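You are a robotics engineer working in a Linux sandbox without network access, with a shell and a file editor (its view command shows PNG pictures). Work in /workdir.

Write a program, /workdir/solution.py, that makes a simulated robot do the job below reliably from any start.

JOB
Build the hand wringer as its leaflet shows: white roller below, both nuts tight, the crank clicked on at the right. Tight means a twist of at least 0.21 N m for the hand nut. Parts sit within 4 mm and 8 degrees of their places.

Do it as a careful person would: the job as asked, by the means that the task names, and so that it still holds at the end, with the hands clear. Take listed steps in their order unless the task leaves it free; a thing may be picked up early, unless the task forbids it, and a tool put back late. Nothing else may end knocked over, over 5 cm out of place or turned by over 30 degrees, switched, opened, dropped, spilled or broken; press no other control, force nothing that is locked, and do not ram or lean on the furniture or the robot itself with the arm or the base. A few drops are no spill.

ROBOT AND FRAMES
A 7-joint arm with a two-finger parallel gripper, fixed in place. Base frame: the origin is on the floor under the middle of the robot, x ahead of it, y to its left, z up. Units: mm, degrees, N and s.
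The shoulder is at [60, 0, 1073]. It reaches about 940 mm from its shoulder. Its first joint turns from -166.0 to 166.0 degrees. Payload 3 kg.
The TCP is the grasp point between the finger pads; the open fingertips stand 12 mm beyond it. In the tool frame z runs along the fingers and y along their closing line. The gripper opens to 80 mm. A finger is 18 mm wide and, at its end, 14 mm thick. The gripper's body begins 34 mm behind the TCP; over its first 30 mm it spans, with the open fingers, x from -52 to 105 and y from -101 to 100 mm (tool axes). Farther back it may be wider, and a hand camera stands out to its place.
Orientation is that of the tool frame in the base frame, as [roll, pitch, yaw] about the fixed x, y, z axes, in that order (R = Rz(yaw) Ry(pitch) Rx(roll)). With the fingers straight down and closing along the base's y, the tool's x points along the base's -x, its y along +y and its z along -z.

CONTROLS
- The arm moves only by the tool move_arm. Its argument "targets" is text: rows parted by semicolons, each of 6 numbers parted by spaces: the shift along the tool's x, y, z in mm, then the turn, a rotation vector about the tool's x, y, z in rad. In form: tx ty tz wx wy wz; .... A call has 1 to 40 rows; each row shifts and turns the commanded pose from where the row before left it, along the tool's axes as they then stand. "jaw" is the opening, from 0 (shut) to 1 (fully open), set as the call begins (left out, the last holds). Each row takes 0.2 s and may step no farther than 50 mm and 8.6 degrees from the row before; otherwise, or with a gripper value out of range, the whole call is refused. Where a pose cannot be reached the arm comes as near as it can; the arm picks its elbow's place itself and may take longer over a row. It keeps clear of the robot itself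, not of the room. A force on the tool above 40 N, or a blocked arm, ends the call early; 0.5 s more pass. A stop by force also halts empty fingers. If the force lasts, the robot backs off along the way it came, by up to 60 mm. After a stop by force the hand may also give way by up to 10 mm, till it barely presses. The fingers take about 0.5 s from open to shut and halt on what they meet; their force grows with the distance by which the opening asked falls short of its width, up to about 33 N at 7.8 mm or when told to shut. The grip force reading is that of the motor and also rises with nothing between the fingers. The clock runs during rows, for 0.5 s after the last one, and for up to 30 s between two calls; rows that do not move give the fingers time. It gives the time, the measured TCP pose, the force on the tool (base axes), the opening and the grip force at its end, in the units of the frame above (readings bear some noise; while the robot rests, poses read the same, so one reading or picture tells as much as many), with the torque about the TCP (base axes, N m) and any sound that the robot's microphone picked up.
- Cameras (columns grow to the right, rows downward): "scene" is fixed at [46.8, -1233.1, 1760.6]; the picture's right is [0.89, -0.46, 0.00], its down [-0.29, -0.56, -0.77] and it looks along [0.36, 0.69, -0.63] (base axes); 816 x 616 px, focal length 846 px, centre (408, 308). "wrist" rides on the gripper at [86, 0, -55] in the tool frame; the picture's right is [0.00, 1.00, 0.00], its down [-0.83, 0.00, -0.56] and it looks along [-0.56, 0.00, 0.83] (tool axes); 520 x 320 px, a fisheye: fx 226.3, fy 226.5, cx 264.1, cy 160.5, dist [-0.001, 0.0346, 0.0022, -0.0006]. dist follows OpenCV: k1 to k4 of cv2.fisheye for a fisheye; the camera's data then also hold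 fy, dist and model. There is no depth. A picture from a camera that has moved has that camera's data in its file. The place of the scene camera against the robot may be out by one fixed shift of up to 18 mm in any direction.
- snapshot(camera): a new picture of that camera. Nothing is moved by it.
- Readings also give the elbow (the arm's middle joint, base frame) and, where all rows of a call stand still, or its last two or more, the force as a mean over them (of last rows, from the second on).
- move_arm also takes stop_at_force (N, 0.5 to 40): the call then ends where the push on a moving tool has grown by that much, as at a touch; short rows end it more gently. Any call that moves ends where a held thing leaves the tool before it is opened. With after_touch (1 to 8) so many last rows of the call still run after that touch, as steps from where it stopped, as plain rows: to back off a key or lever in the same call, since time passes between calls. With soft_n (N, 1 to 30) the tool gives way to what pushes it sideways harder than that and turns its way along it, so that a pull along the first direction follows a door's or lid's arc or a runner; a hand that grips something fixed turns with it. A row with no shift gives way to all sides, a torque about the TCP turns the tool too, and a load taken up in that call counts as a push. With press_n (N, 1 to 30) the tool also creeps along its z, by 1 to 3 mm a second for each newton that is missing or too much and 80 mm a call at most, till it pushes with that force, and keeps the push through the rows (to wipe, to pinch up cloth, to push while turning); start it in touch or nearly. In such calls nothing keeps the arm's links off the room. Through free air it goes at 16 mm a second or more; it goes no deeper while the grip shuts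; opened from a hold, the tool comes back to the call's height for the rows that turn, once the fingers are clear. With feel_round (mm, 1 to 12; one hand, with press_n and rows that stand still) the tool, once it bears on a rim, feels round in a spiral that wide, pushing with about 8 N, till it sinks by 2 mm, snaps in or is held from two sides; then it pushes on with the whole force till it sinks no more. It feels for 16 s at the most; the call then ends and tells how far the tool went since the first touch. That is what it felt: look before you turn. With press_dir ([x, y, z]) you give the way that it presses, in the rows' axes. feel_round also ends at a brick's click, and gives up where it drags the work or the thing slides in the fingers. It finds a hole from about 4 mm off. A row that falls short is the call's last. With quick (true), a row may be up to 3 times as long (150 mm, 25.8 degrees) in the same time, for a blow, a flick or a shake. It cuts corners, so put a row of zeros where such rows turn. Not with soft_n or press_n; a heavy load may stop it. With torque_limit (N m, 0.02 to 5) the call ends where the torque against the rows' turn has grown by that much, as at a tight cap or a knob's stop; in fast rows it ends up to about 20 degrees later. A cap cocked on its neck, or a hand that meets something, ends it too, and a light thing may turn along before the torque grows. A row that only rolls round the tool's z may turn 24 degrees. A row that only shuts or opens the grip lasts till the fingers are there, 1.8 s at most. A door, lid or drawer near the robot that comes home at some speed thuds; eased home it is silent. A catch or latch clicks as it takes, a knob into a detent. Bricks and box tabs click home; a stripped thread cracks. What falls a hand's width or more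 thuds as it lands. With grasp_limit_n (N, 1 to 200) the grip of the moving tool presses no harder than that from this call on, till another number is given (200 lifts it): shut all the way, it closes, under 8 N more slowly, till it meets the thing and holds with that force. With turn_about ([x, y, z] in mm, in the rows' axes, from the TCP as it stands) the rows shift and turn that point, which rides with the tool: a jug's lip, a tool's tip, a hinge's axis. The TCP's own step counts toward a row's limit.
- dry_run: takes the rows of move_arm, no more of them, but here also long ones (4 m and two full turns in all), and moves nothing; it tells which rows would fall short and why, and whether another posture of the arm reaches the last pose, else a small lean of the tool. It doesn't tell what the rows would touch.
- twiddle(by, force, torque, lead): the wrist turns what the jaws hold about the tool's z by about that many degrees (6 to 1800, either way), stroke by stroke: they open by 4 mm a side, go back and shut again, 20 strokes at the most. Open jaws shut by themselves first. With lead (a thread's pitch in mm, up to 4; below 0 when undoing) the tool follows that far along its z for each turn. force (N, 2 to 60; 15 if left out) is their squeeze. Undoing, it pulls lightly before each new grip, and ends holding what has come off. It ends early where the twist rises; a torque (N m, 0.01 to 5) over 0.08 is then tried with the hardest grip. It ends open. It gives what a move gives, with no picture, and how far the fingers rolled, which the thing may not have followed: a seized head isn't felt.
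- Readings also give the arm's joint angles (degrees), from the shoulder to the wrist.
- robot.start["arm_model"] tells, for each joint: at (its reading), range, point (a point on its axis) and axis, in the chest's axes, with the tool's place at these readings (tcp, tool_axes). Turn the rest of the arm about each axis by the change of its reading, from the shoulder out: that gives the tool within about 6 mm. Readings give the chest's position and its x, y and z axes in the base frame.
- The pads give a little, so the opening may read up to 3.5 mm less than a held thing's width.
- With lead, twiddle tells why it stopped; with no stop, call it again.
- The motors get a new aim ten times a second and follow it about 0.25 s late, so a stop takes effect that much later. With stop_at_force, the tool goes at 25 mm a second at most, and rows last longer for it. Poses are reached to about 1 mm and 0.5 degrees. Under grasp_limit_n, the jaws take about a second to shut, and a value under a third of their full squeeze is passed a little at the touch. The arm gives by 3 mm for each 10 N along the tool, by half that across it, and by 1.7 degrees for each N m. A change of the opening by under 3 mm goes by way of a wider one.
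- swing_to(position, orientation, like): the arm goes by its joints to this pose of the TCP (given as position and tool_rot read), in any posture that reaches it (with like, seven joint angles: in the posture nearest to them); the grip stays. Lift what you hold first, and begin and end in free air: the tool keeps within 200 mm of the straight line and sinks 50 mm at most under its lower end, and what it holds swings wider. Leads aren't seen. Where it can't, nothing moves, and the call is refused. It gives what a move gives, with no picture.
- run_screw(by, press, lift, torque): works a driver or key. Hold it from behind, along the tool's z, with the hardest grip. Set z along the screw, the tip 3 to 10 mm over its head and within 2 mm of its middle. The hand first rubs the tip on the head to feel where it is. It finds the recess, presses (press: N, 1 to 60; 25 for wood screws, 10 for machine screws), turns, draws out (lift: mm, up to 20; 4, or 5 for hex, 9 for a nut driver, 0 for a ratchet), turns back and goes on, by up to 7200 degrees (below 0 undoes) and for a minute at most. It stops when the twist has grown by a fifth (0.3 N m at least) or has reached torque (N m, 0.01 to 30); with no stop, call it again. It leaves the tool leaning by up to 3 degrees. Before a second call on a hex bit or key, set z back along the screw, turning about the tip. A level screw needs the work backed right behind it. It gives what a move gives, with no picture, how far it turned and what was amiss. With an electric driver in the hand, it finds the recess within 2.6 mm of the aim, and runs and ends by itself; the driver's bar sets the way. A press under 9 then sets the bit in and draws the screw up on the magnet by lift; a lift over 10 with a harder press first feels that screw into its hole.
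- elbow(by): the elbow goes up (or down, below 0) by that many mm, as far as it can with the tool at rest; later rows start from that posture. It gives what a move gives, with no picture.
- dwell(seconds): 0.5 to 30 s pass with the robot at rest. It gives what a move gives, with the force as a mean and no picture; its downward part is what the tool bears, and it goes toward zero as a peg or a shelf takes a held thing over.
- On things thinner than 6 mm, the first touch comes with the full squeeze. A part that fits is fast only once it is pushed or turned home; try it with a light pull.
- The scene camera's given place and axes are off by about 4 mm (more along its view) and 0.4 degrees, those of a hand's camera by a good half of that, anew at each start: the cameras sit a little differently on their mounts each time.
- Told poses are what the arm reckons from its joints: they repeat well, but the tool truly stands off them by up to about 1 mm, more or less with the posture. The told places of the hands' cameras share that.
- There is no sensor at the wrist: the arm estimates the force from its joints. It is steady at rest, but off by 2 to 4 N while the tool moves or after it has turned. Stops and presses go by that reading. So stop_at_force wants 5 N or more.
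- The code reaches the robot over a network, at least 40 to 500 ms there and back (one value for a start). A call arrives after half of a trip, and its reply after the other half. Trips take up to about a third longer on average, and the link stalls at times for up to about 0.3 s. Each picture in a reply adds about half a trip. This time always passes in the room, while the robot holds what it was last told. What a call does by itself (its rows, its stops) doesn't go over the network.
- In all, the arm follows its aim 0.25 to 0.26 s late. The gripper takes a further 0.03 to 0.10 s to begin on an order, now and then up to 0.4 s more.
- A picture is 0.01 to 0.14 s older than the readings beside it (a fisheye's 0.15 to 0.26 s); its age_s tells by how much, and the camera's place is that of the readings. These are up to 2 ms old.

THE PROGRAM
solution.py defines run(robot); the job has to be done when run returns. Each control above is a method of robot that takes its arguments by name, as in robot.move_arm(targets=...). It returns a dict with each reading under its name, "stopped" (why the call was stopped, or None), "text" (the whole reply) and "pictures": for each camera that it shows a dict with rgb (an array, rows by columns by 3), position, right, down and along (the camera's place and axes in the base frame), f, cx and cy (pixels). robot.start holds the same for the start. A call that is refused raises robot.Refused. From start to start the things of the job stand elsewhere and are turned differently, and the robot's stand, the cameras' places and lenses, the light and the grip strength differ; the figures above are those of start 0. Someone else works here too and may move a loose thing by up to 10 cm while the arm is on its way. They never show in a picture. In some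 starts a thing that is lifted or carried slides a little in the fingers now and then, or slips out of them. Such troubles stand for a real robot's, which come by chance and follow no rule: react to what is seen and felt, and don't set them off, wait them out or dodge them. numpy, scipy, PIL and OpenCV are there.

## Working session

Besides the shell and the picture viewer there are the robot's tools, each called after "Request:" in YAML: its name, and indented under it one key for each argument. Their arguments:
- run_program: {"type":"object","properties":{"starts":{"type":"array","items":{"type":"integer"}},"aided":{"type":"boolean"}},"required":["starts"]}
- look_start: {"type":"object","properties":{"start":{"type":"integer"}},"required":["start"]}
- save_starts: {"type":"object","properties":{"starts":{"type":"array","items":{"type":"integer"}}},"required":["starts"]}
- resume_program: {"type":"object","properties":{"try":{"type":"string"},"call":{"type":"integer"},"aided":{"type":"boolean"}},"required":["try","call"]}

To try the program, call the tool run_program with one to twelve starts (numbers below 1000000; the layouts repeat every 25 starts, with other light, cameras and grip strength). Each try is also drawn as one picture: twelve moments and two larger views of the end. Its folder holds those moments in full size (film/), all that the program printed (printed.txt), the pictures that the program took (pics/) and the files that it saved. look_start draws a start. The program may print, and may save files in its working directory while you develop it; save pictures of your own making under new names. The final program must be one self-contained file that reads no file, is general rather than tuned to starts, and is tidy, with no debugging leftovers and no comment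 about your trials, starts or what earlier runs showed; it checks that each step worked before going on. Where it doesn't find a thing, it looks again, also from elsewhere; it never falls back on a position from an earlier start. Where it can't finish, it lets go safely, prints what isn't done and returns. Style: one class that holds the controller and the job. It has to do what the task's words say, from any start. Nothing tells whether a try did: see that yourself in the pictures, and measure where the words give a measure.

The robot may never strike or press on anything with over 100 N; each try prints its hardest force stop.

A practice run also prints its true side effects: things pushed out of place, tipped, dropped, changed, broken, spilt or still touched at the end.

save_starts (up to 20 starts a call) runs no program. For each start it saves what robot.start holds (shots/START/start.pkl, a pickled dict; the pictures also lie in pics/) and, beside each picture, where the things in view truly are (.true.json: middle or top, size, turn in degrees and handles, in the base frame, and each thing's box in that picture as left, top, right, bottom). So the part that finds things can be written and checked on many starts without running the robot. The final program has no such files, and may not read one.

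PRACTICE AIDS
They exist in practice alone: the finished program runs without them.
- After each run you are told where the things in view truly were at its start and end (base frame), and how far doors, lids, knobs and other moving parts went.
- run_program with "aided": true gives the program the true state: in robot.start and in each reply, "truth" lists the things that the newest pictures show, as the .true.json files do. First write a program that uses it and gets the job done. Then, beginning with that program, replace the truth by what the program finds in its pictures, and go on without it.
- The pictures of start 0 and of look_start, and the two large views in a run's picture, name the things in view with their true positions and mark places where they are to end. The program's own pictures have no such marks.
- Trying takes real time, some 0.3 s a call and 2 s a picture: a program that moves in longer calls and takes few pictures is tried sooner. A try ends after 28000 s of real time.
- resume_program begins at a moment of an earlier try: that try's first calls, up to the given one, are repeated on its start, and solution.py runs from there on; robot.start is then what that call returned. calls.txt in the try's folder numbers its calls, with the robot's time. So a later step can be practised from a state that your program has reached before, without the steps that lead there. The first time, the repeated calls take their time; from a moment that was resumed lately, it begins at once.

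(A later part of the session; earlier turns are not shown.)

Request:
run_program:
  starts: [625,627,629,631,633,635,637,639,641,644,646,648]

```text
start 625: the program ran to its end; ended at 1558 s after 726 calls; force stops 0; side effects: none; picture: runs/077_start625/film.png
truly, at the start (base frame, mm): drain pan middle [707.0, 151.0, 752.0], turned 74.0 degrees; bearing block middle [491.0, 166.0, 762.0], turned -26.0 degrees; bearing block middle [519.0, 234.0, 762.0], turned 117.0 degrees; bearing block middle [517.0, 290.0, 750.0], turned 178.0 degrees; bearing block middle [387.0, 230.0, 762.0], turned -164.0 degrees; pressure pad middle [524.0, 40.0, 755.0], turned 105.0 degrees; buffer middle [404.0, 165.0, 752.0], turned -48.0 degrees; pressure pad middle [366.0, -43.0, 748.0], turned -13.0 degrees; buffer middle [702.0, 6.0, 752.0], turned -64.0 degrees; drive roller middle [504.0, -193.0, 765.0], turned 0.0 degrees; top roller middle [429.0, -180.0, 765.0], turned 0.0 degrees; top beam middle [621.0, -628.0, 748.0], turned 166.0 degrees; hand nut middle [694.0, -405.0, 750.0], turned 83.0 degrees; hand nut middle [603.0, -461.0, 750.0], turned -177.0 degrees; crank middle [527.0, -448.0, 771.0], turned 76.0 degrees; wringer board middle [549.0, -180.0, 747.0], turned -90.0 degrees
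truly, at the end (base frame, mm): drain pan middle [633.0, -181.0, 766.0], turned 90.0 degrees; bearing block middle [634.0, -55.0, 807.0], turned -90.0 degrees; bearing block middle [634.0, -305.0, 807.0], turned 90.0 degrees; bearing block middle [633.0, -305.0, 848.0], turned 90.0 degrees; bearing block middle [634.0, -55.0, 848.0], turned 90.0 degrees; pressure pad middle [634.0, -54.0, 881.0], turned 90.0 degrees; buffer middle [633.0, -305.0, 890.0], turned -46.0 degrees; pressure pad middle [633.0, -304.0, 881.0], turned -90.0 degrees; buffer middle [633.0, -54.0, 890.0], turned -169.0 degrees; drive roller middle [634.0, -191.0, 820.0], turned 0.0 degrees; top roller middle [634.0, -181.0, 861.0], turned 0.0 degrees; top beam middle [634.0, -179.0, 908.0], turned 90.0 degrees; hand nut middle [613.0, -55.0, 923.0], turned 82.0 degrees; hand nut middle [654.0, -305.0, 923.0], turned 149.0 degrees; crank middle [638.0, -360.0, 793.0], turned 0.0 degrees; wringer frame middle [633.0, -180.0, 835.0], turned -90.0 degrees
Trying again: the hand nut slipped out of the fingers.
The wringer is built.

start 627: the program ran to its end; ended at 1394 s after 725 calls; force stops 0; side effects: none; picture: runs/077_start627/film.png
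truly, at the start (base frame, mm): drain pan middle [368.0, 581.0, 752.0], turned -48.0 degrees; bearing block middle [306.0, 416.0, 762.0], turned -47.0 degrees; bearing block middle [518.0, 453.0, 762.0], turned 138.0 degrees; bearing block middle [264.0, 508.0, 762.0], turned 70.0 degrees; bearing block middle [399.0, 431.0, 762.0], turned -28.0 degrees; pressure pad middle [112.0, 405.0, 748.0], turned -161.0 degrees; buffer middle [257.0, 441.0, 752.0], turned -45.0 degrees; pressure pad middle [214.0, 395.0, 755.0], turned -133.0 degrees; buffer middle [197.0, 349.0, 752.0], turned -48.0 degrees; drive roller middle [528.0, 185.0, 765.0], turned 45.0 degrees; top roller middle [466.0, 141.0, 765.0], turned 45.0 degrees; top beam middle [848.0, -87.0, 749.0], turned -133.0 degrees; hand nut middle [827.0, 136.0, 750.0], turned 138.0 degrees; hand nut middle [844.0, 73.0, 750.0], turned -131.0 degrees; crank middle [728.0, -26.0, 771.0], turned -170.0 degrees; wringer board middle [551.0, 226.0, 747.0], turned -45.0 degrees
truly, at the end (base frame, mm): drain pan middle [611.0, 286.0, 766.0], turned -45.0 degrees; bearing block middle [522.0, 374.0, 848.0], turned -45.0 degrees; bearing block middle [523.0, 373.0, 807.0], turned 135.0 degrees; bearing block middle [699.0, 198.0, 848.0], turned -45.0 degrees; bearing block middle [699.0, 197.0, 807.0], turned -45.0 degrees; pressure pad middle [700.0, 197.0, 881.0], turned 135.0 degrees; buffer middle [521.0, 375.0, 890.0], turned -45.0 degrees; pressure pad middle [522.0, 374.0, 881.0], turned -45.0 degrees; buffer middle [699.0, 197.0, 890.0], turned 89.0 degrees; drive roller middle [620.0, 277.0, 820.0], turned -135.0 degrees; top roller middle [609.0, 286.0, 861.0], turned 45.0 degrees; top beam middle [612.0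, 285.0, 908.0], turned -45.0 degrees; hand nut middle [508.0, 359.0, 923.0], turned 74.0 degrees; hand nut middle [714.0, 212.0, 923.0], turned -170.0 degrees; crank middle [745.0, 164.0, 794.0], turned 45.0 degrees; wringer frame middle [611.0, 285.0, 835.0], turned -45.0 degrees
Trying again: the arm met something (stopped in row 9: the arm was blocked (forearm on something outside); the commanded pose is now the measured one).
The wringer is built.

start 629: the program ran to its end; ended at 1373 s after 684 calls; force stops 0; side effects: none; picture: runs/077_start629/film.png
truly, at the start (base frame, mm): drain pan middle [490.0, 624.0, 750.0], turned 31.0 degrees; bearing block middle [135.0, 542.0, 742.0], turned 177.0 degrees; bearing block middle [209.0, 409.0, 762.0], turned 99.0 degrees; bearing block middle [344.0, 460.0, 762.0], turned -68.0 degrees; bearing block middle [361.0, 369.0, 762.0], turned -176.0 degrees; pressure pad middle [285.0, 566.0, 755.0], turned 31.0 degrees; buffer middle [285.0, 344.0, 752.0], turned 19.0 degrees; pressure pad middle [183.0, 612.0, 743.0], turned -128.0 degrees; buffer middle [303.0, 491.0, 752.0], turned 38.0 degrees; drive roller middle [528.0, 255.0, 765.0], turned 45.0 degrees; top roller middle [466.0, 211.0, 765.0], turned 45.0 degrees; top beam middle [823.0, 24.0, 749.0], turned 45.0 degrees; hand nut middle [765.0, 150.0, 750.0], turned -76.0 degrees; hand nut middle [839.0, 129.0, 750.0], turned 41.0 degrees; crank middle [714.0, 9.0, 771.0], turned -122.0 degrees; wringer board middle [551.0, 296.0, 747.0], turned -45.0 degrees
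truly, at the end (base frame, mm): drain pan middle [609.0, 357.0, 769.0], turned -45.0 degrees; bearing block middle [699.0, 268.0, 848.0], turned 135.0 degrees; bearing block middle [523.0, 445.0, 848.0], turned 135.0 degrees; bearing block middle [699.0, 267.0, 807.0], turned 135.0 degrees; bearing block middle [522.0, 445.0, 807.0], turned 135.0 degrees; pressure pad middle [522.0, 445.0, 881.0], turned -46.0 degrees; buffer middle [523.0, 445.0, 890.0], turned 18.0 degrees; pressure pad middle [699.0, 268.0, 881.0], turned 135.0 degrees; buffer middle [699.0, 268.0, 890.0], turned 41.0 degrees; drive roller middle [619.0, 348.0, 820.0], turned 45.0 degrees; top roller middle [611.0, 357.0, 861.0], turned 45.0 degrees; top beam middle [611.0, 355.0, 908.0], turned 135.0 degrees; hand nut middle [508.0, 430.0, 923.0], turned -109.0 degrees; hand nut middle [714.0, 282.0, 923.0], turned 8.0 degrees; crank middle [742.0, 233.0, 794.0], turned 45.0 degrees; wringer frame middle [611.0, 356.0, 835.0], turned -45.0 degrees
Trying again: the hand met something on its way to the crank.
The wringer is built.

start 631: the program ran to its end; ended at 1311 s after 683 calls; force stops 0; side effects: none; picture: runs/077_start631/film.png
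truly, at the start (base frame, mm): drain pan middle [613.0, -649.0, 752.0], turned 50.0 degrees; bearing block middle [550.0, -500.0, 762.0], turned 34.0 degrees; bearing block middle [605.0, -420.0, 762.0], turned -106.0 degrees; bearing block middle [548.0, -313.0, 756.0], turned 11.0 degrees; bearing block middle [547.0, -407.0, 762.0], turned 117.0 degrees; pressure pad middle [674.0, -451.0, 755.0], turned -168.0 degrees; buffer middle [468.0, -308.0, 740.0], turned 13.0 degrees; pressure pad middle [608.0, -318.0, 749.0], turned -180.0 degrees; buffer middle [474.0, -521.0, 752.0], turned 55.0 degrees; drive roller middle [257.0, -454.0, 765.0], turned -90.0 degrees; top roller middle [270.0, -379.0, 765.0], turned -90.0 degrees; top beam middle [-148.0, -476.0, 749.0], turned -68.0 degrees; hand nut middle [91.0, -574.0, 750.0], turned -85.0 degrees; hand nut middle [22.0, -552.0, 750.0], turned 128.0 degrees; crank middle [16.0, -406.0, 771.0], turned -95.0 degrees; wringer frame middle [270.0, -584.0, 835.0], turned 180.0 degrees
truly, at the end (base frame, mm): drain pan middle [270.0, -584.0, 766.0], turned 1.0 degrees; bearing block middle [395.0, -584.0, 807.0], turned 0.0 degrees; bearing block middle [395.0, -584.0, 848.0], turned -180.0 degrees; bearing block middle [145.0, -584.0, 848.0], turned 0.0 degrees; bearing block middle [145.0, -584.0, 807.0], turned -180.0 degrees; pressure pad middle [395.0, -583.0, 881.0], turned -180.0 degrees; buffer middle [145.0, -584.0, 890.0], turned 143.0 degrees; pressure pad middle [145.0, -584.0, 881.0], turned -180.0 degrees; drive roller middle [257.0, -584.0, 820.0], turned -90.0 degrees; top roller middle [269.0, -584.0, 861.0], turned -90.0 degrees; top beam middle [270.0, -583.0, 908.0], turned 0.0 degrees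; hand nut middle [145.0, -604.0, 923.0], turned -133.0 degrees; hand nut middle [395.0, -563.0, 923.0], turned 109.0 degrees; crank middle [88.0, -582.0, 793.0], turned 90.0 degrees; wringer frame middle [270.0, -584.0, 835.0], turned -180.0 degrees; wringer board middle [270.0, -499.0, 747.0], turned 180.0 degrees
The wringer is built.

start 633: the program ran to its end; ended at 1344 s after 610 calls; force stops 0; side effects: none; picture: runs/077_start633/film.png
truly, at the start (base frame, mm): drain pan middle [379.0, 653.0, 752.0], turned 133.0 degrees; bearing block middle [96.0, 590.0, 762.0], turned -1.0 degrees; bearing block middle [203.0, 422.0, 762.0], turned 27.0 degrees; bearing block middle [271.0, 428.0, 762.0], turned -128.0 degrees; bearing block middle [148.0, 713.0, 750.0], turned 25.0 degrees; pressure pad middle [247.0, 728.0, 755.0], turned 67.0 degrees; buffer middle [257.0, 660.0, 752.0], turned 81.0 degrees; pressure pad middle [154.0, 608.0, 755.0], turned 63.0 degrees; buffer middle [351.0, 590.0, 752.0], turned 77.0 degrees; drive roller middle [457.0, 326.0, 765.0], turned 45.0 degrees; top roller middle [395.0, 282.0, 765.0], turned 45.0 degrees; top beam middle [793.0, 83.0, 749.0], turned 57.0 degrees; hand nut middle [753.0, 298.0, 750.0], turned 35.0 degrees; hand nut middle [756.0, 207.0, 750.0], turned -2.0 degrees; crank middle [604.0, 123.0, 771.0], turned -104.0 degrees
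truly, at the end (base frame, mm): drain pan middle [540.0, 426.0, 766.0], turned 135.0 degrees; bearing block middle [628.0, 338.0, 807.0], turned -45.0 degrees; bearing block middle [628.0, 338.0, 848.0], turned -45.0 degrees; buffer middle [629.0, 339.0, 890.0], turned 79.0 degrees; pressure pad middle [628.0, 339.0, 881.0], turned -45.0 degrees; drive roller middle [548.0, 418.0, 820.0], turned 45.0 degrees; top roller middle [539.0, 428.0, 861.0], turned 45.0 degrees; top beam middle [539.0, 427.0, 908.0], turned 135.0 degrees; hand nut middle [643.0, 353.0, 923.0], turned -47.0 degrees; crank middle [667.0, 299.0, 793.0], turned 45.0 degrees; wringer frame middle [540.0, 427.0, 835.0], turned -45.0 degrees; wringer board middle [480.0, 367.0, 747.0], turned -45.0 degrees; wringer leaflet middle [694.0, 611.0, 863.0], turned -58.0 degrees; dryer ball middle [1020.0, 15.0, 756.0], turned -131.0 degrees
The wringer is built.

start 635: the program ran to its end; ended at 1534 s after 704 calls; force stops 0; side effects: none; picture: runs/077_start635/film.png
truly, at the start (base frame, mm): drain pan middle [310.0, 551.0, 752.0], turned -45.0 degrees; bearing block middle [57.0, 518.0, 750.0], turned 132.0 degrees; bearing block middle [202.0, 276.0, 762.0], turned -107.0 degrees; bearing block middle [160.0, 525.0, 762.0], turned 144.0 degrees; bearing block middle [377.0, 622.0, 750.0], turned -64.0 degrees; pressure pad middle [127.0, 603.0, 743.0], turned 17.0 degrees; buffer middle [320.0, 644.0, 740.0], turned -45.0 degrees; pressure pad middle [291.0, 423.0, 755.0], turned -3.0 degrees; buffer middle [93.0, 447.0, 752.0], turned -26.0 degrees; drive roller middle [422.0, 220.0, 765.0], turned 45.0 degrees; top roller middle [360.0, 176.0, 765.0],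 turned 45.0 degrees; top beam middle [600.0, -64.0, 749.0], turned 125.0 degrees; hand nut middle [667.0, 158.0, 750.0], turned -161.0 degrees; hand nut middle [710.0, 76.0, 750.0], turned 62.0 degrees; crank middle [653.0, 30.0, 771.0], turned -64.0 degrees; wringer board middle [445.0, 261.0, 747.0], turned -45.0 degrees
truly, at the end (base frame, mm): drain pan middle [504.0, 320.0, 766.0], turned -45.0 degrees; bearing block middle [593.0, 232.0, 848.0], turned 135.0 degrees; bearing block middle [415.0, 408.0, 807.0], turned 135.0 degrees; bearing block middle [415.0, 409.0, 848.0], turned 135.0 degrees; bearing block middle [593.0, 232.0, 807.0], turned -45.0 degrees; pressure pad middle [593.0, 232.0, 881.0], turned -45.0 degrees; buffer middle [415.0, 409.0, 890.0], turned -44.0 degrees; pressure pad middle [415.0, 409.0, 881.0], turned -45.0 degrees; buffer middle [593.0, 232.0, 890.0], turned -26.0 degrees; drive roller middle [512.0, 312.0, 820.0], turned 45.0 degrees; top roller middle [505.0, 320.0, 861.0], turned 45.0 degrees; top beam middle [504.0, 320.0, 908.0], turned 135.0 degrees; hand nut middle [401.0, 394.0, 923.0], turned 135.0 degrees; hand nut middle [607.0, 247.0, 923.0], turned 3.0 degrees; crank middle [633.0, 194.0, 793.0], turned 45.0 degrees; wringer frame middle [504.0, 320.0, 835.0], turned -45.0 degrees
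Trying again: the hand nut slipped out of the fingers.
The wringer is built.

start 637: the program ran to its end; ended at 1623 s after 806 calls; force stops 0; side effects: none; picture: runs/077_start637/film.png
truly, at the start (base frame, mm): drain pan middle [278.0, 665.0, 752.0], turned 69.0 degrees; bearing block middle [44.0, 401.0, 756.0], turned -64.0 degrees; bearing block middle [55.0, 665.0, 742.0], turned 57.0 degrees; bearing block middle [237.0, 460.0, 762.0], turned 95.0 degrees; bearing block middle [83.0, 494.0, 762.0], turned 78.0 degrees; pressure pad middle [11.0, 588.0, 755.0], turned -177.0 degrees; buffer middle [100.0, 349.0, 740.0], turned 59.0 degrees; pressure pad middle [112.0, 708.0, 751.0], turned 102.0 degrees; buffer middle [211.0, 238.0, 740.0], turned 51.0 degrees; drive roller middle [351.0, 291.0, 765.0], turned 45.0 degrees; top roller middle [289.0, 247.0, 765.0], turned 45.0 degrees; top beam middle [682.0, -10.0, 746.0], turned 53.0 degrees; hand nut middle [619.0, 286.0, 750.0], turned 160.0 degrees; hand nut middle [691.0, 217.0, 750.0], turned -170.0 degrees; crank middle [623.0, 139.0, 771.0], turned 20.0 degrees; wringer board middle [374.0, 332.0, 747.0], turned -45.0 degrees
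truly, at the end (base frame, mm): drain pan middle [433.0, 391.0, 766.0], turned 134.0 degrees; bearing block middle [346.0, 480.0, 848.0], turned -45.0 degrees; bearing block middle [521.0, 302.0, 848.0], turned 134.0 degrees; bearing block middle [346.0, 480.0, 807.0], turned 135.0 degrees; bearing block middle [521.0, 302.0, 807.0], turned 135.0 degrees; pressure pad middle [346.0, 480.0, 881.0], turned 135.0 degrees; buffer middle [521.0, 302.0, 890.0], turned -120.0 degrees; pressure pad middle [521.0, 301.0, 881.0], turned 135.0 degrees; drive roller middle [441.0, 382.0, 820.0], turned 44.0 degrees; top roller middle [434.0, 390.0, 861.0], turned 44.0 degrees; top beam middle [433.0, 390.0, 908.0], turned 134.0 degrees; hand nut middle [331.0, 465.0, 923.0], turned 142.0 degrees; hand nut middle [536.0, 316.0, 923.0], turned 130.0 degrees; crank middle [559.0, 262.0, 793.0], turned 46.0 degrees; wringer frame middle [433.0, 391.0, 835.0], turned -45.0 degrees; wringer board middle [374.0, 332.0, 747.0], turned -45.0 degrees
The wringer is built.

start 639: the program ran to its end; ended at 1259 s after 659 calls; force stops 0; side effects: none; picture: runs/077_start639/film.png
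truly, at the start (base frame, mm): drain pan middle [310.0, 692.0, 752.0], turned -45.0 degrees; bearing block middle [352.0, 775.0, 750.0], turned -61.0 degrees; bearing block middle [255.0, 543.0, 762.0], turned -40.0 degrees; bearing block middle [100.0, 738.0, 750.0], turned -20.0 degrees; bearing block middle [103.0, 526.0, 762.0], turned -70.0 degrees; pressure pad middle [194.0, 461.0, 755.0], turned -30.0 degrees; buffer middle [73.0, 690.0, 740.0], turned 40.0 degrees; pressure pad middle [148.0, 617.0, 755.0], turned -75.0 degrees; buffer middle [6.0, 626.0, 740.0], turned -134.0 degrees; drive roller middle [422.0, 361.0, 765.0], turned 45.0 degrees; top roller middle [360.0, 317.0, 765.0], turned 45.0 degrees; top beam middle [780.0, 83.0, 747.0], turned 16.0 degrees; hand nut middle [656.0, 338.0, 750.0], turned -132.0 degrees; hand nut middle [733.0, 301.0, 750.0], turned 53.0 degrees; crank middle [682.0, 260.0, 771.0], turned 136.0 degrees; wringer board middle [445.0, 402.0, 747.0], turned -45.0 degrees
truly, at the end (base frame, mm): drain pan middle [505.0, 462.0, 766.0], turned -46.0 degrees; bearing block middle [593.0, 374.0, 807.0], turned -45.0 degrees; bearing block middle [417.0, 551.0, 807.0], turned -45.0 degrees; bearing block middle [592.0, 374.0, 848.0], turned -45.0 degrees; bearing block middle [416.0, 551.0, 848.0], turned -45.0 degrees; pressure pad middle [417.0, 550.0, 881.0], turned -45.0 degrees; pressure pad middle [593.0, 374.0, 881.0], turned -45.0 degrees; buffer middle [593.0, 375.0, 890.0], turned 5.0 degrees; drive roller middle [514.0, 453.0, 820.0], turned 45.0 degrees; top roller middle [504.0, 463.0, 861.0], turned 45.0 degrees; top beam middle [505.0, 462.0, 908.0], turned -45.0 degrees; hand nut middle [607.0, 388.0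, 923.0], turned -162.0 degrees; hand nut middle [402.0, 536.0, 923.0], turned -16.0 degrees; crank middle [633.0, 334.0, 793.0], turned 47.0 degrees; wringer frame middle [505.0, 462.0, 835.0], turned -45.0 degrees; wringer board middle [445.0, 402.0, 747.0], turned -45.0 degrees
The wringer is built.

start 641: the program ran to its end; ended at 1476 s after 692 calls; force stops 0; side effects: none; picture: runs/077_start641/film.png
truly, at the start (base frame, mm): drain pan middle [291.0, 694.0, 752.0], turned -36.0 degrees; bearing block middle [477.0, 636.0, 742.0], turned 53.0 degrees; bearing block middle [361.0, 462.0, 762.0], turned 60.0 degrees; bearing block middle [289.0, 427.0, 762.0], turned -141.0 degrees; bearing block middle [88.0, 561.0, 750.0], turned 117.0 degrees; pressure pad middle [153.0, 508.0, 755.0], turned -143.0 degrees; buffer middle [411.0, 708.0, 740.0], turned 52.0 degrees; pressure pad middle [228.0, 612.0, 755.0], turned 71.0 degrees; buffer middle [235.0, 353.0, 740.0], turned 32.0 degrees; drive roller middle [493.0, 291.0, 765.0], turned 45.0 degrees; top roller middle [431.0, 247.0, 765.0], turned 45.0 degrees; top beam middle [797.0, 6.0, 749.0], turned -112.0 degrees; hand nut middle [715.0, 153.0, 750.0], turned 153.0 degrees; hand nut middle [827.0, 217.0, 750.0], turned -66.0 degrees; crank middle [645.0, 45.0, 771.0], turned 79.0 degrees; wringer board middle [515.0, 332.0, 747.0], turned -45.0 degrees
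truly, at the end (base frame, mm): drain pan middle [574.0, 392.0, 766.0], turned -45.0 degrees; bearing block middle [664.0, 302.0, 848.0], turned -45.0 degrees; bearing block middle [664.0, 303.0, 807.0], turned -45.0 degrees; bearing block middle [488.0, 480.0, 807.0], turned 135.0 degrees; bearing block middle [487.0, 480.0, 848.0], turned 135.0 degrees; pressure pad middle [664.0, 303.0, 881.0], turned 135.0 degrees; buffer middle [664.0, 302.0, 890.0], turned 53.0 degrees; drive roller middle [585.0, 382.0, 820.0], turned 45.0 degrees; top roller middle [576.0, 390.0, 861.0], turned 45.0 degrees; top beam middle [576.0, 391.0, 908.0], turned -45.0 degrees; hand nut middle [473.0, 465.0, 923.0], turned 139.0 degrees; hand nut middle [678.0, 317.0, 923.0], turned -113.0 degrees; crank middle [704.0, 263.0, 793.0], turned 46.0 degrees; wringer frame middle [575.0, 391.0, 835.0], turned -45.0 degrees; wringer leaflet middle [770.0, 492.0, 863.0], turned -48.0 degrees; wringer board middle [515.0, 332.0, 747.0], turned -45.0 degrees
The wringer is built.

start 644: the program ran to its end; ended at 1351 s after 680 calls; force stops 0; side effects: none; picture: runs/077_start644/film.png
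truly, at the start (base frame, mm): drain pan middle [308.0, 712.0, 752.0], turned -74.0 degrees; bearing block middle [145.0, 712.0, 750.0], turned -79.0 degrees; bearing block middle [282.0, 416.0, 762.0], turned 102.0 degrees; bearing block middle [170.0, 604.0, 762.0], turned 33.0 degrees; bearing block middle [356.0, 536.0, 762.0], turned 128.0 degrees; pressure pad middle [266.0, 324.0, 743.0], turned -135.0 degrees; buffer middle [298.0, 291.0, 740.0], turned 180.0 degrees; pressure pad middle [111.0, 540.0, 755.0], turned -114.0 degrees; buffer middle [284.0, 518.0, 752.0], turned 177.0 degrees; drive roller middle [458.0, 326.0, 765.0], turned 45.0 degrees; top roller middle [395.0, 282.0, 765.0], turned 45.0 degrees; top beam middle [777.0, 9.0, 747.0], turned -168.0 degrees; hand nut middle [713.0, 289.0, 750.0], turned -45.0 degrees; hand nut middle [732.0, 161.0, 750.0], turned 150.0 degrees; crank middle [675.0, 204.0, 771.0], turned -174.0 degrees; wringer board middle [480.0, 367.0, 747.0], turned -45.0 degrees
truly, at the end (base frame, mm): drain pan middle [540.0, 426.0, 766.0], turned -45.0 degrees; bearing block middle [628.0, 339.0, 848.0], turned -45.0 degrees; bearing block middle [628.0, 338.0, 807.0], turned 135.0 degrees; bearing block middle [450.0, 514.0, 848.0], turned -45.0 degrees; bearing block middle [450.0, 514.0, 807.0], turned 135.0 degrees; pressure pad middle [450.0, 515.0, 881.0], turned 135.0 degrees; buffer middle [628.0, 339.0, 890.0], turned -15.0 degrees; pressure pad middle [628.0, 339.0, 881.0], turned -45.0 degrees; drive roller middle [548.0, 418.0, 820.0], turned 46.0 degrees; top roller middle [539.0, 427.0, 861.0], turned 45.0 degrees; top beam middle [539.0, 427.0, 908.0], turned 136.0 degrees; hand nut middle [436.0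, 500.0, 923.0], turned -60.0 degrees; hand nut middle [642.0, 353.0, 923.0], turned 114.0 degrees; crank middle [668.0, 300.0, 793.0], turned 48.0 degrees; wringer frame middle [539.0, 426.0, 835.0], turned -45.0 degrees; wringer board middle [480.0, 367.0, 747.0], turned -45.0 degrees
The wringer is built.

start 646: the program ran to its end; ended at 1484 s after 757 calls; force stops 0; side effects: none; picture: runs/077_start646/film.png
truly, at the start (base frame, mm): drain pan middle [381.0, 622.0, 752.0], turned -45.0 degrees; bearing block middle [238.0, 653.0, 762.0], turned 144.0 degrees; bearing block middle [257.0, 385.0, 762.0], turned 91.0 degrees; bearing block middle [238.0, 542.0, 762.0], turned 66.0 degrees; bearing block middle [412.0, 511.0, 762.0], turned 45.0 degrees; pressure pad middle [180.0, 638.0, 743.0], turned -42.0 degrees; buffer middle [113.0, 584.0, 740.0], turned 112.0 degrees; pressure pad middle [432.0, 673.0, 748.0], turned -175.0 degrees; buffer middle [320.0, 452.0, 752.0], turned 101.0 degrees; drive roller middle [493.0, 291.0, 765.0], turned 45.0 degrees; top roller middle [431.0, 247.0, 765.0], turned 45.0 degrees; top beam middle [792.0, -41.0, 748.0], turned -44.0 degrees; hand nut middle [769.0, 255.0, 750.0], turned 50.0 degrees; hand nut middle [804.0, 168.0, 750.0], turned 46.0 degrees; crank middle [719.0, 184.0, 771.0], turned -52.0 degrees; wringer board middle [515.0, 332.0, 747.0], turned -45.0 degrees
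truly, at the end (base frame, mm): drain pan middle [573.0, 390.0, 766.0], turned -43.0 degrees; bearing block middle [663.0, 303.0, 848.0], turned 136.0 degrees; bearing block middle [664.0, 303.0, 807.0], turned 136.0 degrees; buffer middle [664.0, 303.0, 890.0], turned 41.0 degrees; pressure pad middle [663.0, 303.0, 881.0], turned 136.0 degrees; drive roller middle [582.0, 382.0, 820.0], turned 46.0 degrees; top roller middle [573.0, 389.0, 861.0], turned 46.0 degrees; top beam middle [573.0, 390.0, 908.0], turned -44.0 degrees; hand nut middle [469.0, 461.0, 923.0], turned 17.0 degrees; hand nut middle [677.0, 318.0, 923.0], turned 4.0 degrees; crank middle [704.0, 265.0, 793.0], turned -135.0 degrees; wringer frame middle [573.0, 390.0, 835.0], turned -44.0 degrees; wringer board middle [516.0, 332.0, 747.0], turned -45.0 degrees; wringer leaflet middle [763.0, 544.0, 863.0], turned -42.0 degrees
The wringer is built.

start 648: the program ran to its end; ended at 1725 s after 772 calls; force stops 0; side effects: none; picture: runs/077_start648/film.png
truly, at the start (base frame, mm): drain pan middle [310.0, 692.0, 752.0], turned -45.0 degrees; bearing block middle [151.0, 696.0, 762.0], turned -155.0 degrees; bearing block middle [36.0, 678.0, 750.0], turned -84.0 degrees; bearing block middle [144.0, 766.0, 750.0], turned 39.0 degrees; bearing block middle [245.0, 549.0, 762.0], turned -26.0 degrees; pressure pad middle [369.0, 761.0, 743.0], turned -81.0 degrees; buffer middle [301.0, 538.0, 752.0], turned -66.0 degrees; pressure pad middle [272.0, 623.0, 755.0], turned -167.0 degrees; buffer middle [179.0, 613.0, 752.0], turned -6.0 degrees; drive roller middle [422.0, 361.0, 765.0], turned 45.0 degrees; top roller middle [360.0, 317.0, 765.0], turned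 45.0 degrees; top beam middle [711.0, 64.0, 749.0], turned -118.0 degrees; hand nut middle [656.0, 341.0, 750.0], turned -123.0 degrees; hand nut middle [765.0, 291.0, 750.0], turned -47.0 degrees; crank middle [641.0, 213.0, 771.0], turned 24.0 degrees
truly, at the end (base frame, mm): drain pan middle [504.0, 463.0, 766.0], turned -46.0 degrees; bearing block middle [593.0, 375.0, 807.0], turned 135.0 degrees; bearing block middle [593.0, 375.0, 848.0], turned -45.0 degrees; pressure pad middle [593.0, 375.0, 881.0], turned -45.0 degrees; buffer middle [593.0, 374.0, 890.0], turned -4.0 degrees; drive roller middle [514.0, 454.0, 820.0], turned 45.0 degrees; top roller middle [505.0, 462.0, 861.0], turned 45.0 degrees; top beam middle [505.0, 462.0, 908.0], turned -45.0 degrees; hand nut middle [402.0, 536.0, 923.0], turned -163.0 degrees; hand nut middle [608.0, 389.0, 923.0], turned -52.0 degrees; crank middle [633.0, 335.0, 793.0], turned 46.0 degrees; wringer leaflet middle [720.0, 535.0, 863.0], turned -42.0 degrees; wringer frame middle [505.0, 462.0, 835.0], turned -45.0 degrees; wringer board middle [445.0, 402.0, 747.0], turned -45.0 degrees; dryer ball middle [985.0, 50.0, 756.0], turned -131.0 degrees
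Trying again: the hand nut slipped out of the fingers.
Trying again: the hand met something on its way to the hand nut.
Trying again: the hand nut slipped out of the fingers.
The wringer is built.
```

```bash
cd /workdir && python - <<'E'
from PIL import Image
import glob
fs=sorted(glob.glob('runs/077_start*/film.png'))
W=Image.new('RGB',(4*480,3*360))
for i,f in enumerate(fs):
    im=Image.open(f).convert('RGB').crop((55,600,585,1000)).resize((480,360)); W.paste(im,(480*(i%4),360*(i//4)))
W.save('dev/v/ends077.png')
ps=sorted(glob.glob('runs/077_start629/pics/*_wrist.png'))[12:24]
W=Image.new('RGB',(4*520,3*320))
for i,f in enumerate(ps): W.paste(Image.open(f).convert('RGB'),(520*(i%4),320*(i//4)))
W.save('dev/v/pan629.png')
E
```

```text
(no output)
```

View /workdir/dev/v/ends077.png

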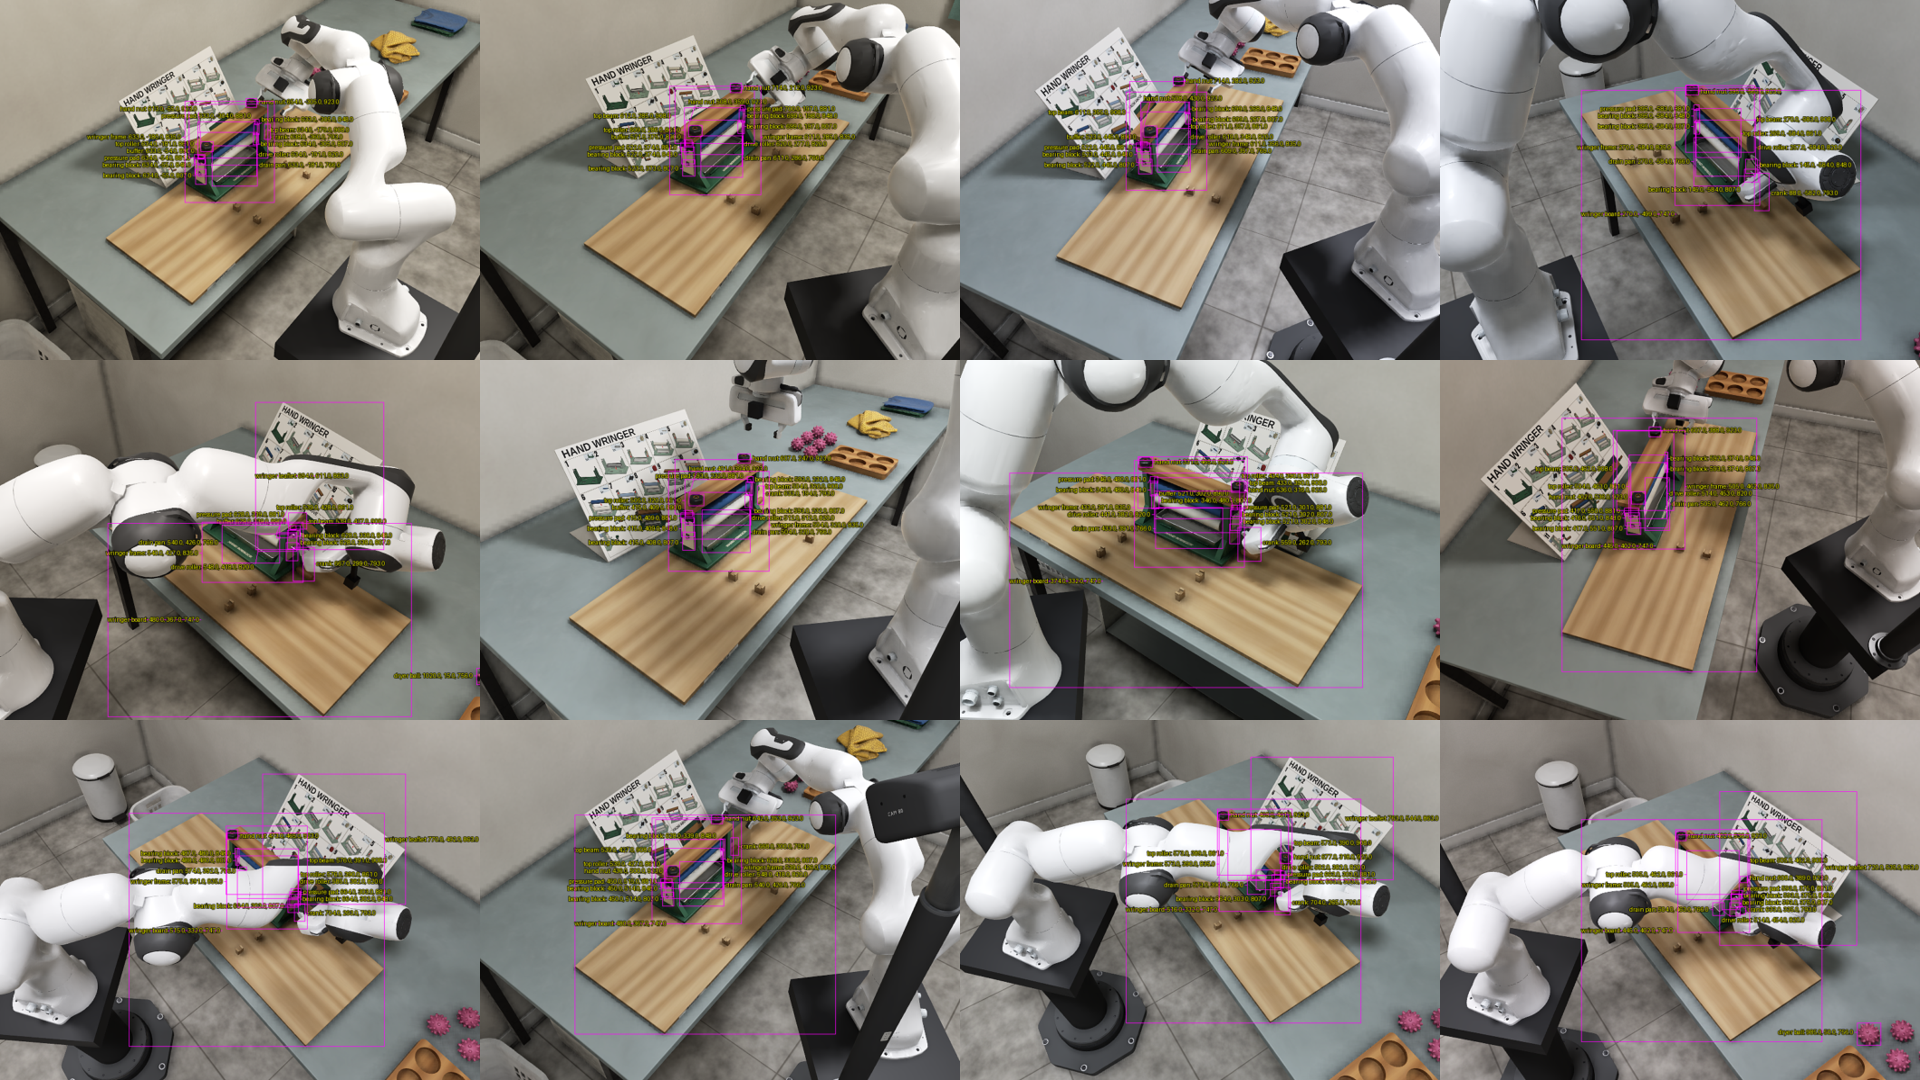

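Request:
run_program:
  starts: [642,647,649]

```text
start 642: the program ran to its end; ended at 1973 s after 902 calls; force stops 0; side effects: none; picture: runs/078_start642/film.png
truly, at the start (base frame, mm): drain pan middle [380.0, 584.0, 752.0], turned -139.0 degrees; bearing block middle [308.0, 415.0, 762.0], turned 86.0 degrees; bearing block middle [206.0, 531.0, 750.0], turned 161.0 degrees; bearing block middle [547.0, 658.0, 750.0], turned -180.0 degrees; bearing block middle [423.0, 399.0, 762.0], turned -114.0 degrees; pressure pad middle [395.0, 334.0, 755.0], turned 154.0 degrees; buffer middle [351.0, 368.0, 752.0], turned 32.0 degrees; pressure pad middle [276.0, 493.0, 755.0], turned 9.0 degrees; buffer middle [333.0, 326.0, 740.0], turned 99.0 degrees; drive roller middle [599.0, 255.0, 765.0], turned 45.0 degrees; top roller middle [537.0, 211.0, 765.0], turned 45.0 degrees; top beam middle [918.0, 37.0, 749.0], turned -139.0 degrees; hand nut middle [801.0, 185.0, 750.0], turned 110.0 degrees; hand nut middle [876.0, 132.0, 750.0], turned 42.0 degrees; crank middle [751.0, 52.0, 771.0], turned -148.0 degrees
truly, at the end (base frame, mm): drain pan middle [681.0, 355.0, 766.0], turned 135.0 degrees; bearing block middle [593.0, 444.0, 848.0], turned 135.0 degrees; bearing block middle [770.0, 268.0, 848.0], turned 135.0 degrees; bearing block middle [770.0, 268.0, 807.0], turned 135.0 degrees; bearing block middle [593.0, 445.0, 807.0], turned -45.0 degrees; pressure pad middle [770.0, 267.0, 881.0], turned -45.0 degrees; buffer middle [771.0, 266.0, 890.0], turned 98.0 degrees; drive roller middle [691.0, 346.0, 820.0], turned 45.0 degrees; top roller middle [683.0, 355.0, 861.0], turned -135.0 degrees; top beam middle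 [681.0, 356.0, 908.0], turned 135.0 degrees; hand nut middle [578.0, 430.0, 923.0], turned 67.0 degrees; hand nut middle [784.0, 282.0, 923.0], turned 69.0 degrees; crank middle [886.0, 279.0, 749.0], turned -115.0 degrees; wringer frame middle [681.0, 356.0, 835.0], turned -45.0 degrees; wringer leaflet middle [833.0, 522.0, 863.0], turned -48.0 degrees; wringer board middle [621.0, 296.0, 747.0], turned -45.0 degrees
Trying again: the bearing block slipped out of the fingers.
Trying again: the blue roller slipped out of the fingers.
Trying again: the pressure pad slipped out of the fingers.
Trying again: the pressure pad slipped out of the fingers.
Trying again: the hand nut slipped out of the fingers.
Trying again: the crank is not seen in its place.
Trying again: the crank cannot be got at where it lies.
Trying again: the crank cannot be got at where it lies.
Trying again: the crank cannot be got at where it lies.
Stopped: the crank cannot be got at where it lies. Not done: crank.

start 647: the program ran to its end; ended at 1558 s after 749 calls; force stops 0; side effects: none; picture: runs/078_start647/film.png
truly, at the start (base frame, mm): drain pan middle [418.0, 678.0, 752.0], turned -36.0 degrees; bearing block middle [262.0, 468.0, 762.0], turned 113.0 degrees; bearing block middle [364.0, 588.0, 762.0], turned 141.0 degrees; bearing block middle [528.0, 685.0, 750.0], turned 121.0 degrees; bearing block middle [187.0, 544.0, 762.0], turned -124.0 degrees; pressure pad middle [487.0, 555.0, 755.0], turned 103.0 degrees; buffer middle [294.0, 601.0, 752.0], turned -104.0 degrees; pressure pad middle [380.0, 476.0, 755.0], turned -160.0 degrees; buffer middle [235.0, 422.0, 740.0], turned -92.0 degrees; drive roller middle [528.0, 326.0, 765.0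], turned 45.0 degrees; top roller middle [466.0, 282.0, 765.0], turned 45.0 degrees; top beam middle [894.0, 32.0, 745.0], turned -117.0 degrees; hand nut middle [754.0, 223.0, 750.0], turned -7.0 degrees; hand nut middle [839.0, 274.0, 750.0], turned -7.0 degrees; crank middle [722.0, 167.0, 771.0], turned -45.0 degrees; wringer board middle [551.0, 367.0, 747.0], turned -45.0 degrees
truly, at the end (base frame, mm): drain pan middle [610.0, 427.0, 766.0], turned -45.0 degrees; bearing block middle [522.0, 515.0, 848.0], turned 135.0 degrees; bearing block middle [699.0, 338.0, 807.0], turned 135.0 degrees; bearing block middle [522.0, 515.0, 807.0], turned 135.0 degrees; bearing block middle [699.0, 339.0, 848.0], turned 135.0 degrees; pressure pad middle [522.0, 515.0, 881.0], turned 135.0 degrees; pressure pad middle [699.0, 338.0, 881.0], turned 135.0 degrees; buffer middle [699.0, 338.0, 890.0], turned -94.0 degrees; drive roller middle [619.0, 418.0, 820.0], turned 45.0 degrees; top roller middle [610.0, 427.0, 861.0], turned 45.0 degrees; top beam middle [610.0, 427.0, 908.0], turned -45.0 degrees; hand nut middle [508.0, 501.0, 923.0], turned -1.0 degrees; hand nut middle [713.0, 353.0, 923.0], turned -53.0 degrees; crank middle [738.0, 299.0, 793.0], turned -135.0 degrees; wringer frame middle [611.0, 427.0, 835.0], turned -45.0 degrees; wringer leaflet middle [818.0, 519.0, 863.0], turned -46.0 degrees
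The wringer is built.

start 649: the program ran to its end; ended at 1441 s after 723 calls; force stops 0; side effects: none; picture: runs/078_start649/film.png
truly, at the start (base frame, mm): drain pan middle [381.0, 480.0, 752.0], turned -45.0 degrees; bearing block middle [275.0, 569.0, 762.0], turned -103.0 degrees; bearing block middle [243.0, 324.0, 762.0], turned -127.0 degrees; bearing block middle [373.0, 401.0, 762.0], turned -144.0 degrees; bearing block middle [96.0, 379.0, 762.0], turned 162.0 degrees; pressure pad middle [267.0, 421.0, 755.0], turned -134.0 degrees; buffer middle [204.0, 293.0, 752.0], turned -146.0 degrees; pressure pad middle [150.0, 465.0, 751.0], turned 87.0 degrees; buffer middle [349.0, 310.0, 752.0], turned -25.0 degrees; drive roller middle [493.0, 149.0, 765.0], turned 45.0 degrees; top roller middle [431.0, 105.0, 765.0], turned 45.0 degrees; top beam middle [882.0, -73.0, 748.0], turned 79.0 degrees; hand nut middle [741.0, 146.0, 750.0], turned -20.0 degrees; hand nut middle [764.0, 11.0, 750.0], turned 174.0 degrees; crank middle [689.0, -43.0, 771.0], turned 37.0 degrees; wringer board middle [515.0, 190.0, 747.0], turned -45.0 degrees
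truly, at the end (base frame, mm): drain pan middle [574.0, 250.0, 766.0], turned -45.0 degrees; bearing block middle [488.0, 338.0, 848.0], turned -45.0 degrees; bearing block middle [664.0, 162.0, 807.0], turned -45.0 degrees; bearing block middle [487.0, 339.0, 807.0], turned -45.0 degrees; bearing block middle [664.0, 162.0, 848.0], turned -45.0 degrees; pressure pad middle [487.0, 338.0, 881.0], turned -45.0 degrees; buffer middle [664.0, 162.0, 890.0], turned -150.0 degrees; pressure pad middle [664.0, 161.0, 881.0], turned 135.0 degrees; drive roller middle [585.0, 241.0, 820.0], turned 45.0 degrees; top roller middle [575.0, 251.0, 861.0], turned 45.0 degrees; top beam middle [576.0, 250.0, 908.0], turned 135.0 degrees; hand nut middle [473.0, 324.0, 923.0], turned -57.0 degrees; hand nut middle [678.0, 176.0, 923.0], turned 127.0 degrees; crank middle [704.0, 122.0, 793.0], turned -138.0 degrees; wringer frame middle [575.0, 250.0, 835.0], turned -45.0 degrees; wringer board middle [516.0, 190.0, 747.0], turned -45.0 degrees
Trying again: the left lower block is not seen in its place.
The wringer is built.
```

```bash
cd /workdir && cmp solution.py dev/final_077.py && echo same && head -22 solution.py && python - <<'E'
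from PIL import Image
import glob
fs=sorted(glob.glob('runs/078_start*/film.png'))
W=Image.new('RGB',(1280,400*len(fs)))
for i,f in enumerate(fs): W.paste(Image.open(f).convert('RGB').crop((0,600,1280,1000)),(0,400*i))
W.save('dev/v/ends078.png')
E
```

```text
same
"""Builds the hand wringer in the order of its leaflet.

Every part is a small solid model. Its pose, lying or held, comes from fitting the model's edges to
pictures of the hand camera. Grips are chosen by reach and clearance. Lengths are in mm, poses 4 x 4.
"""
import contextlib
import itertools
import re
import time
from types import SimpleNamespace as Record

import cv2
import numpy as np
from numpy.linalg import inv
from scipy import ndimage
from scipy.spatial import ConvexHull
from scipy.spatial.transform import Rotation

EX, EY, EZ = np.eye(3)


# ---------------------------------------------------------------- poses
```

View /workdir/dev/v/ends078.png

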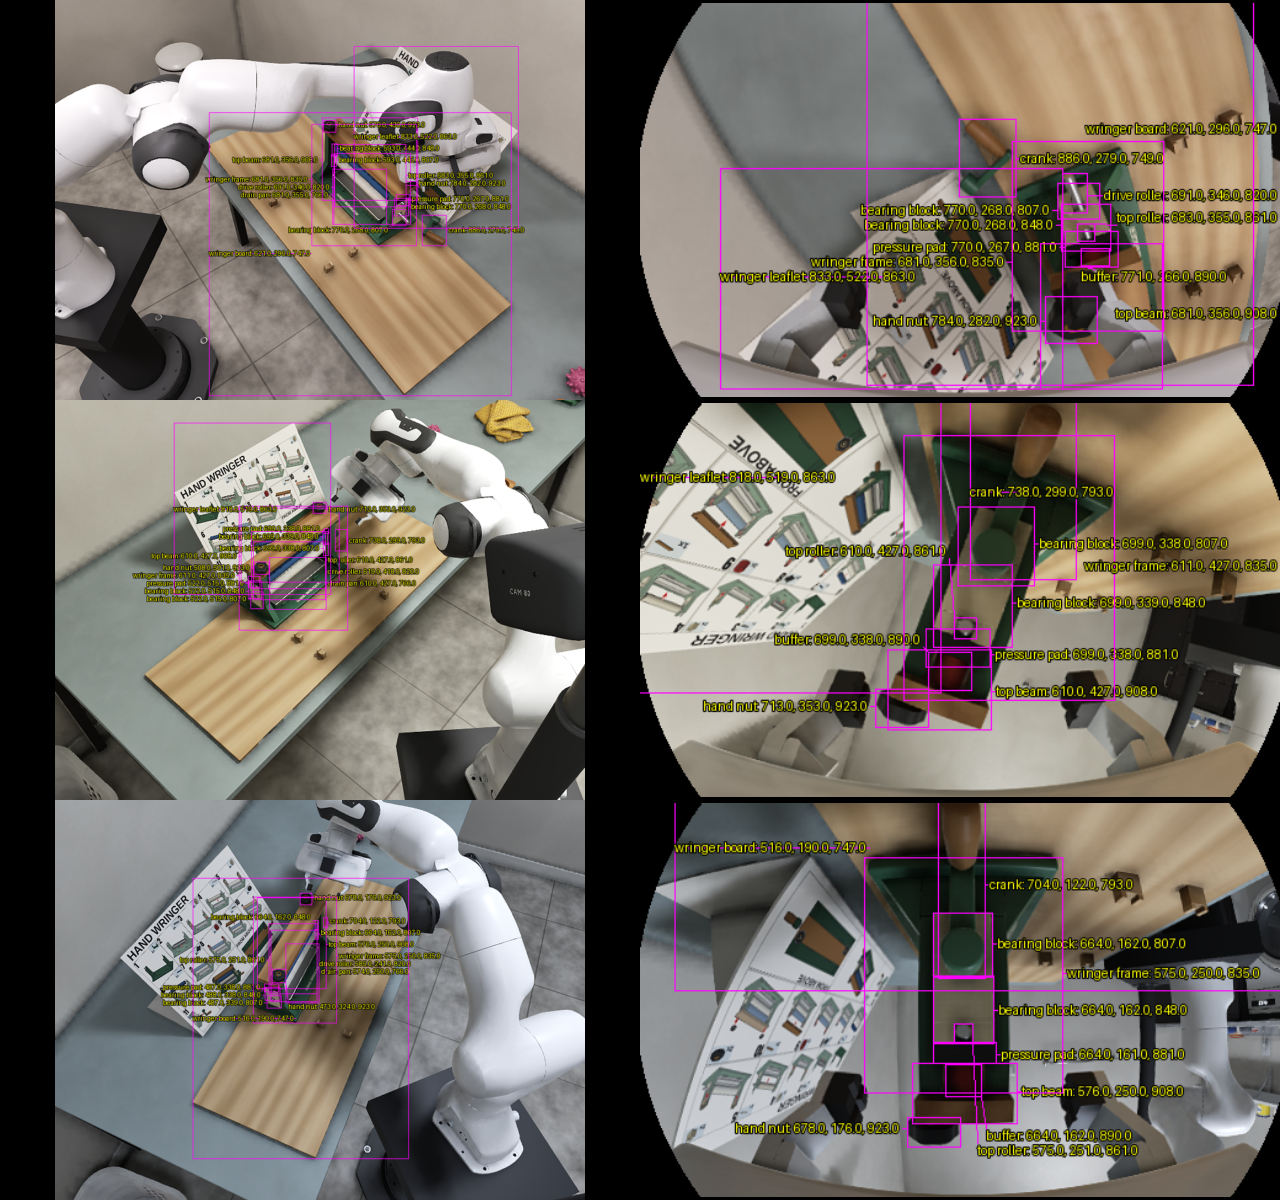

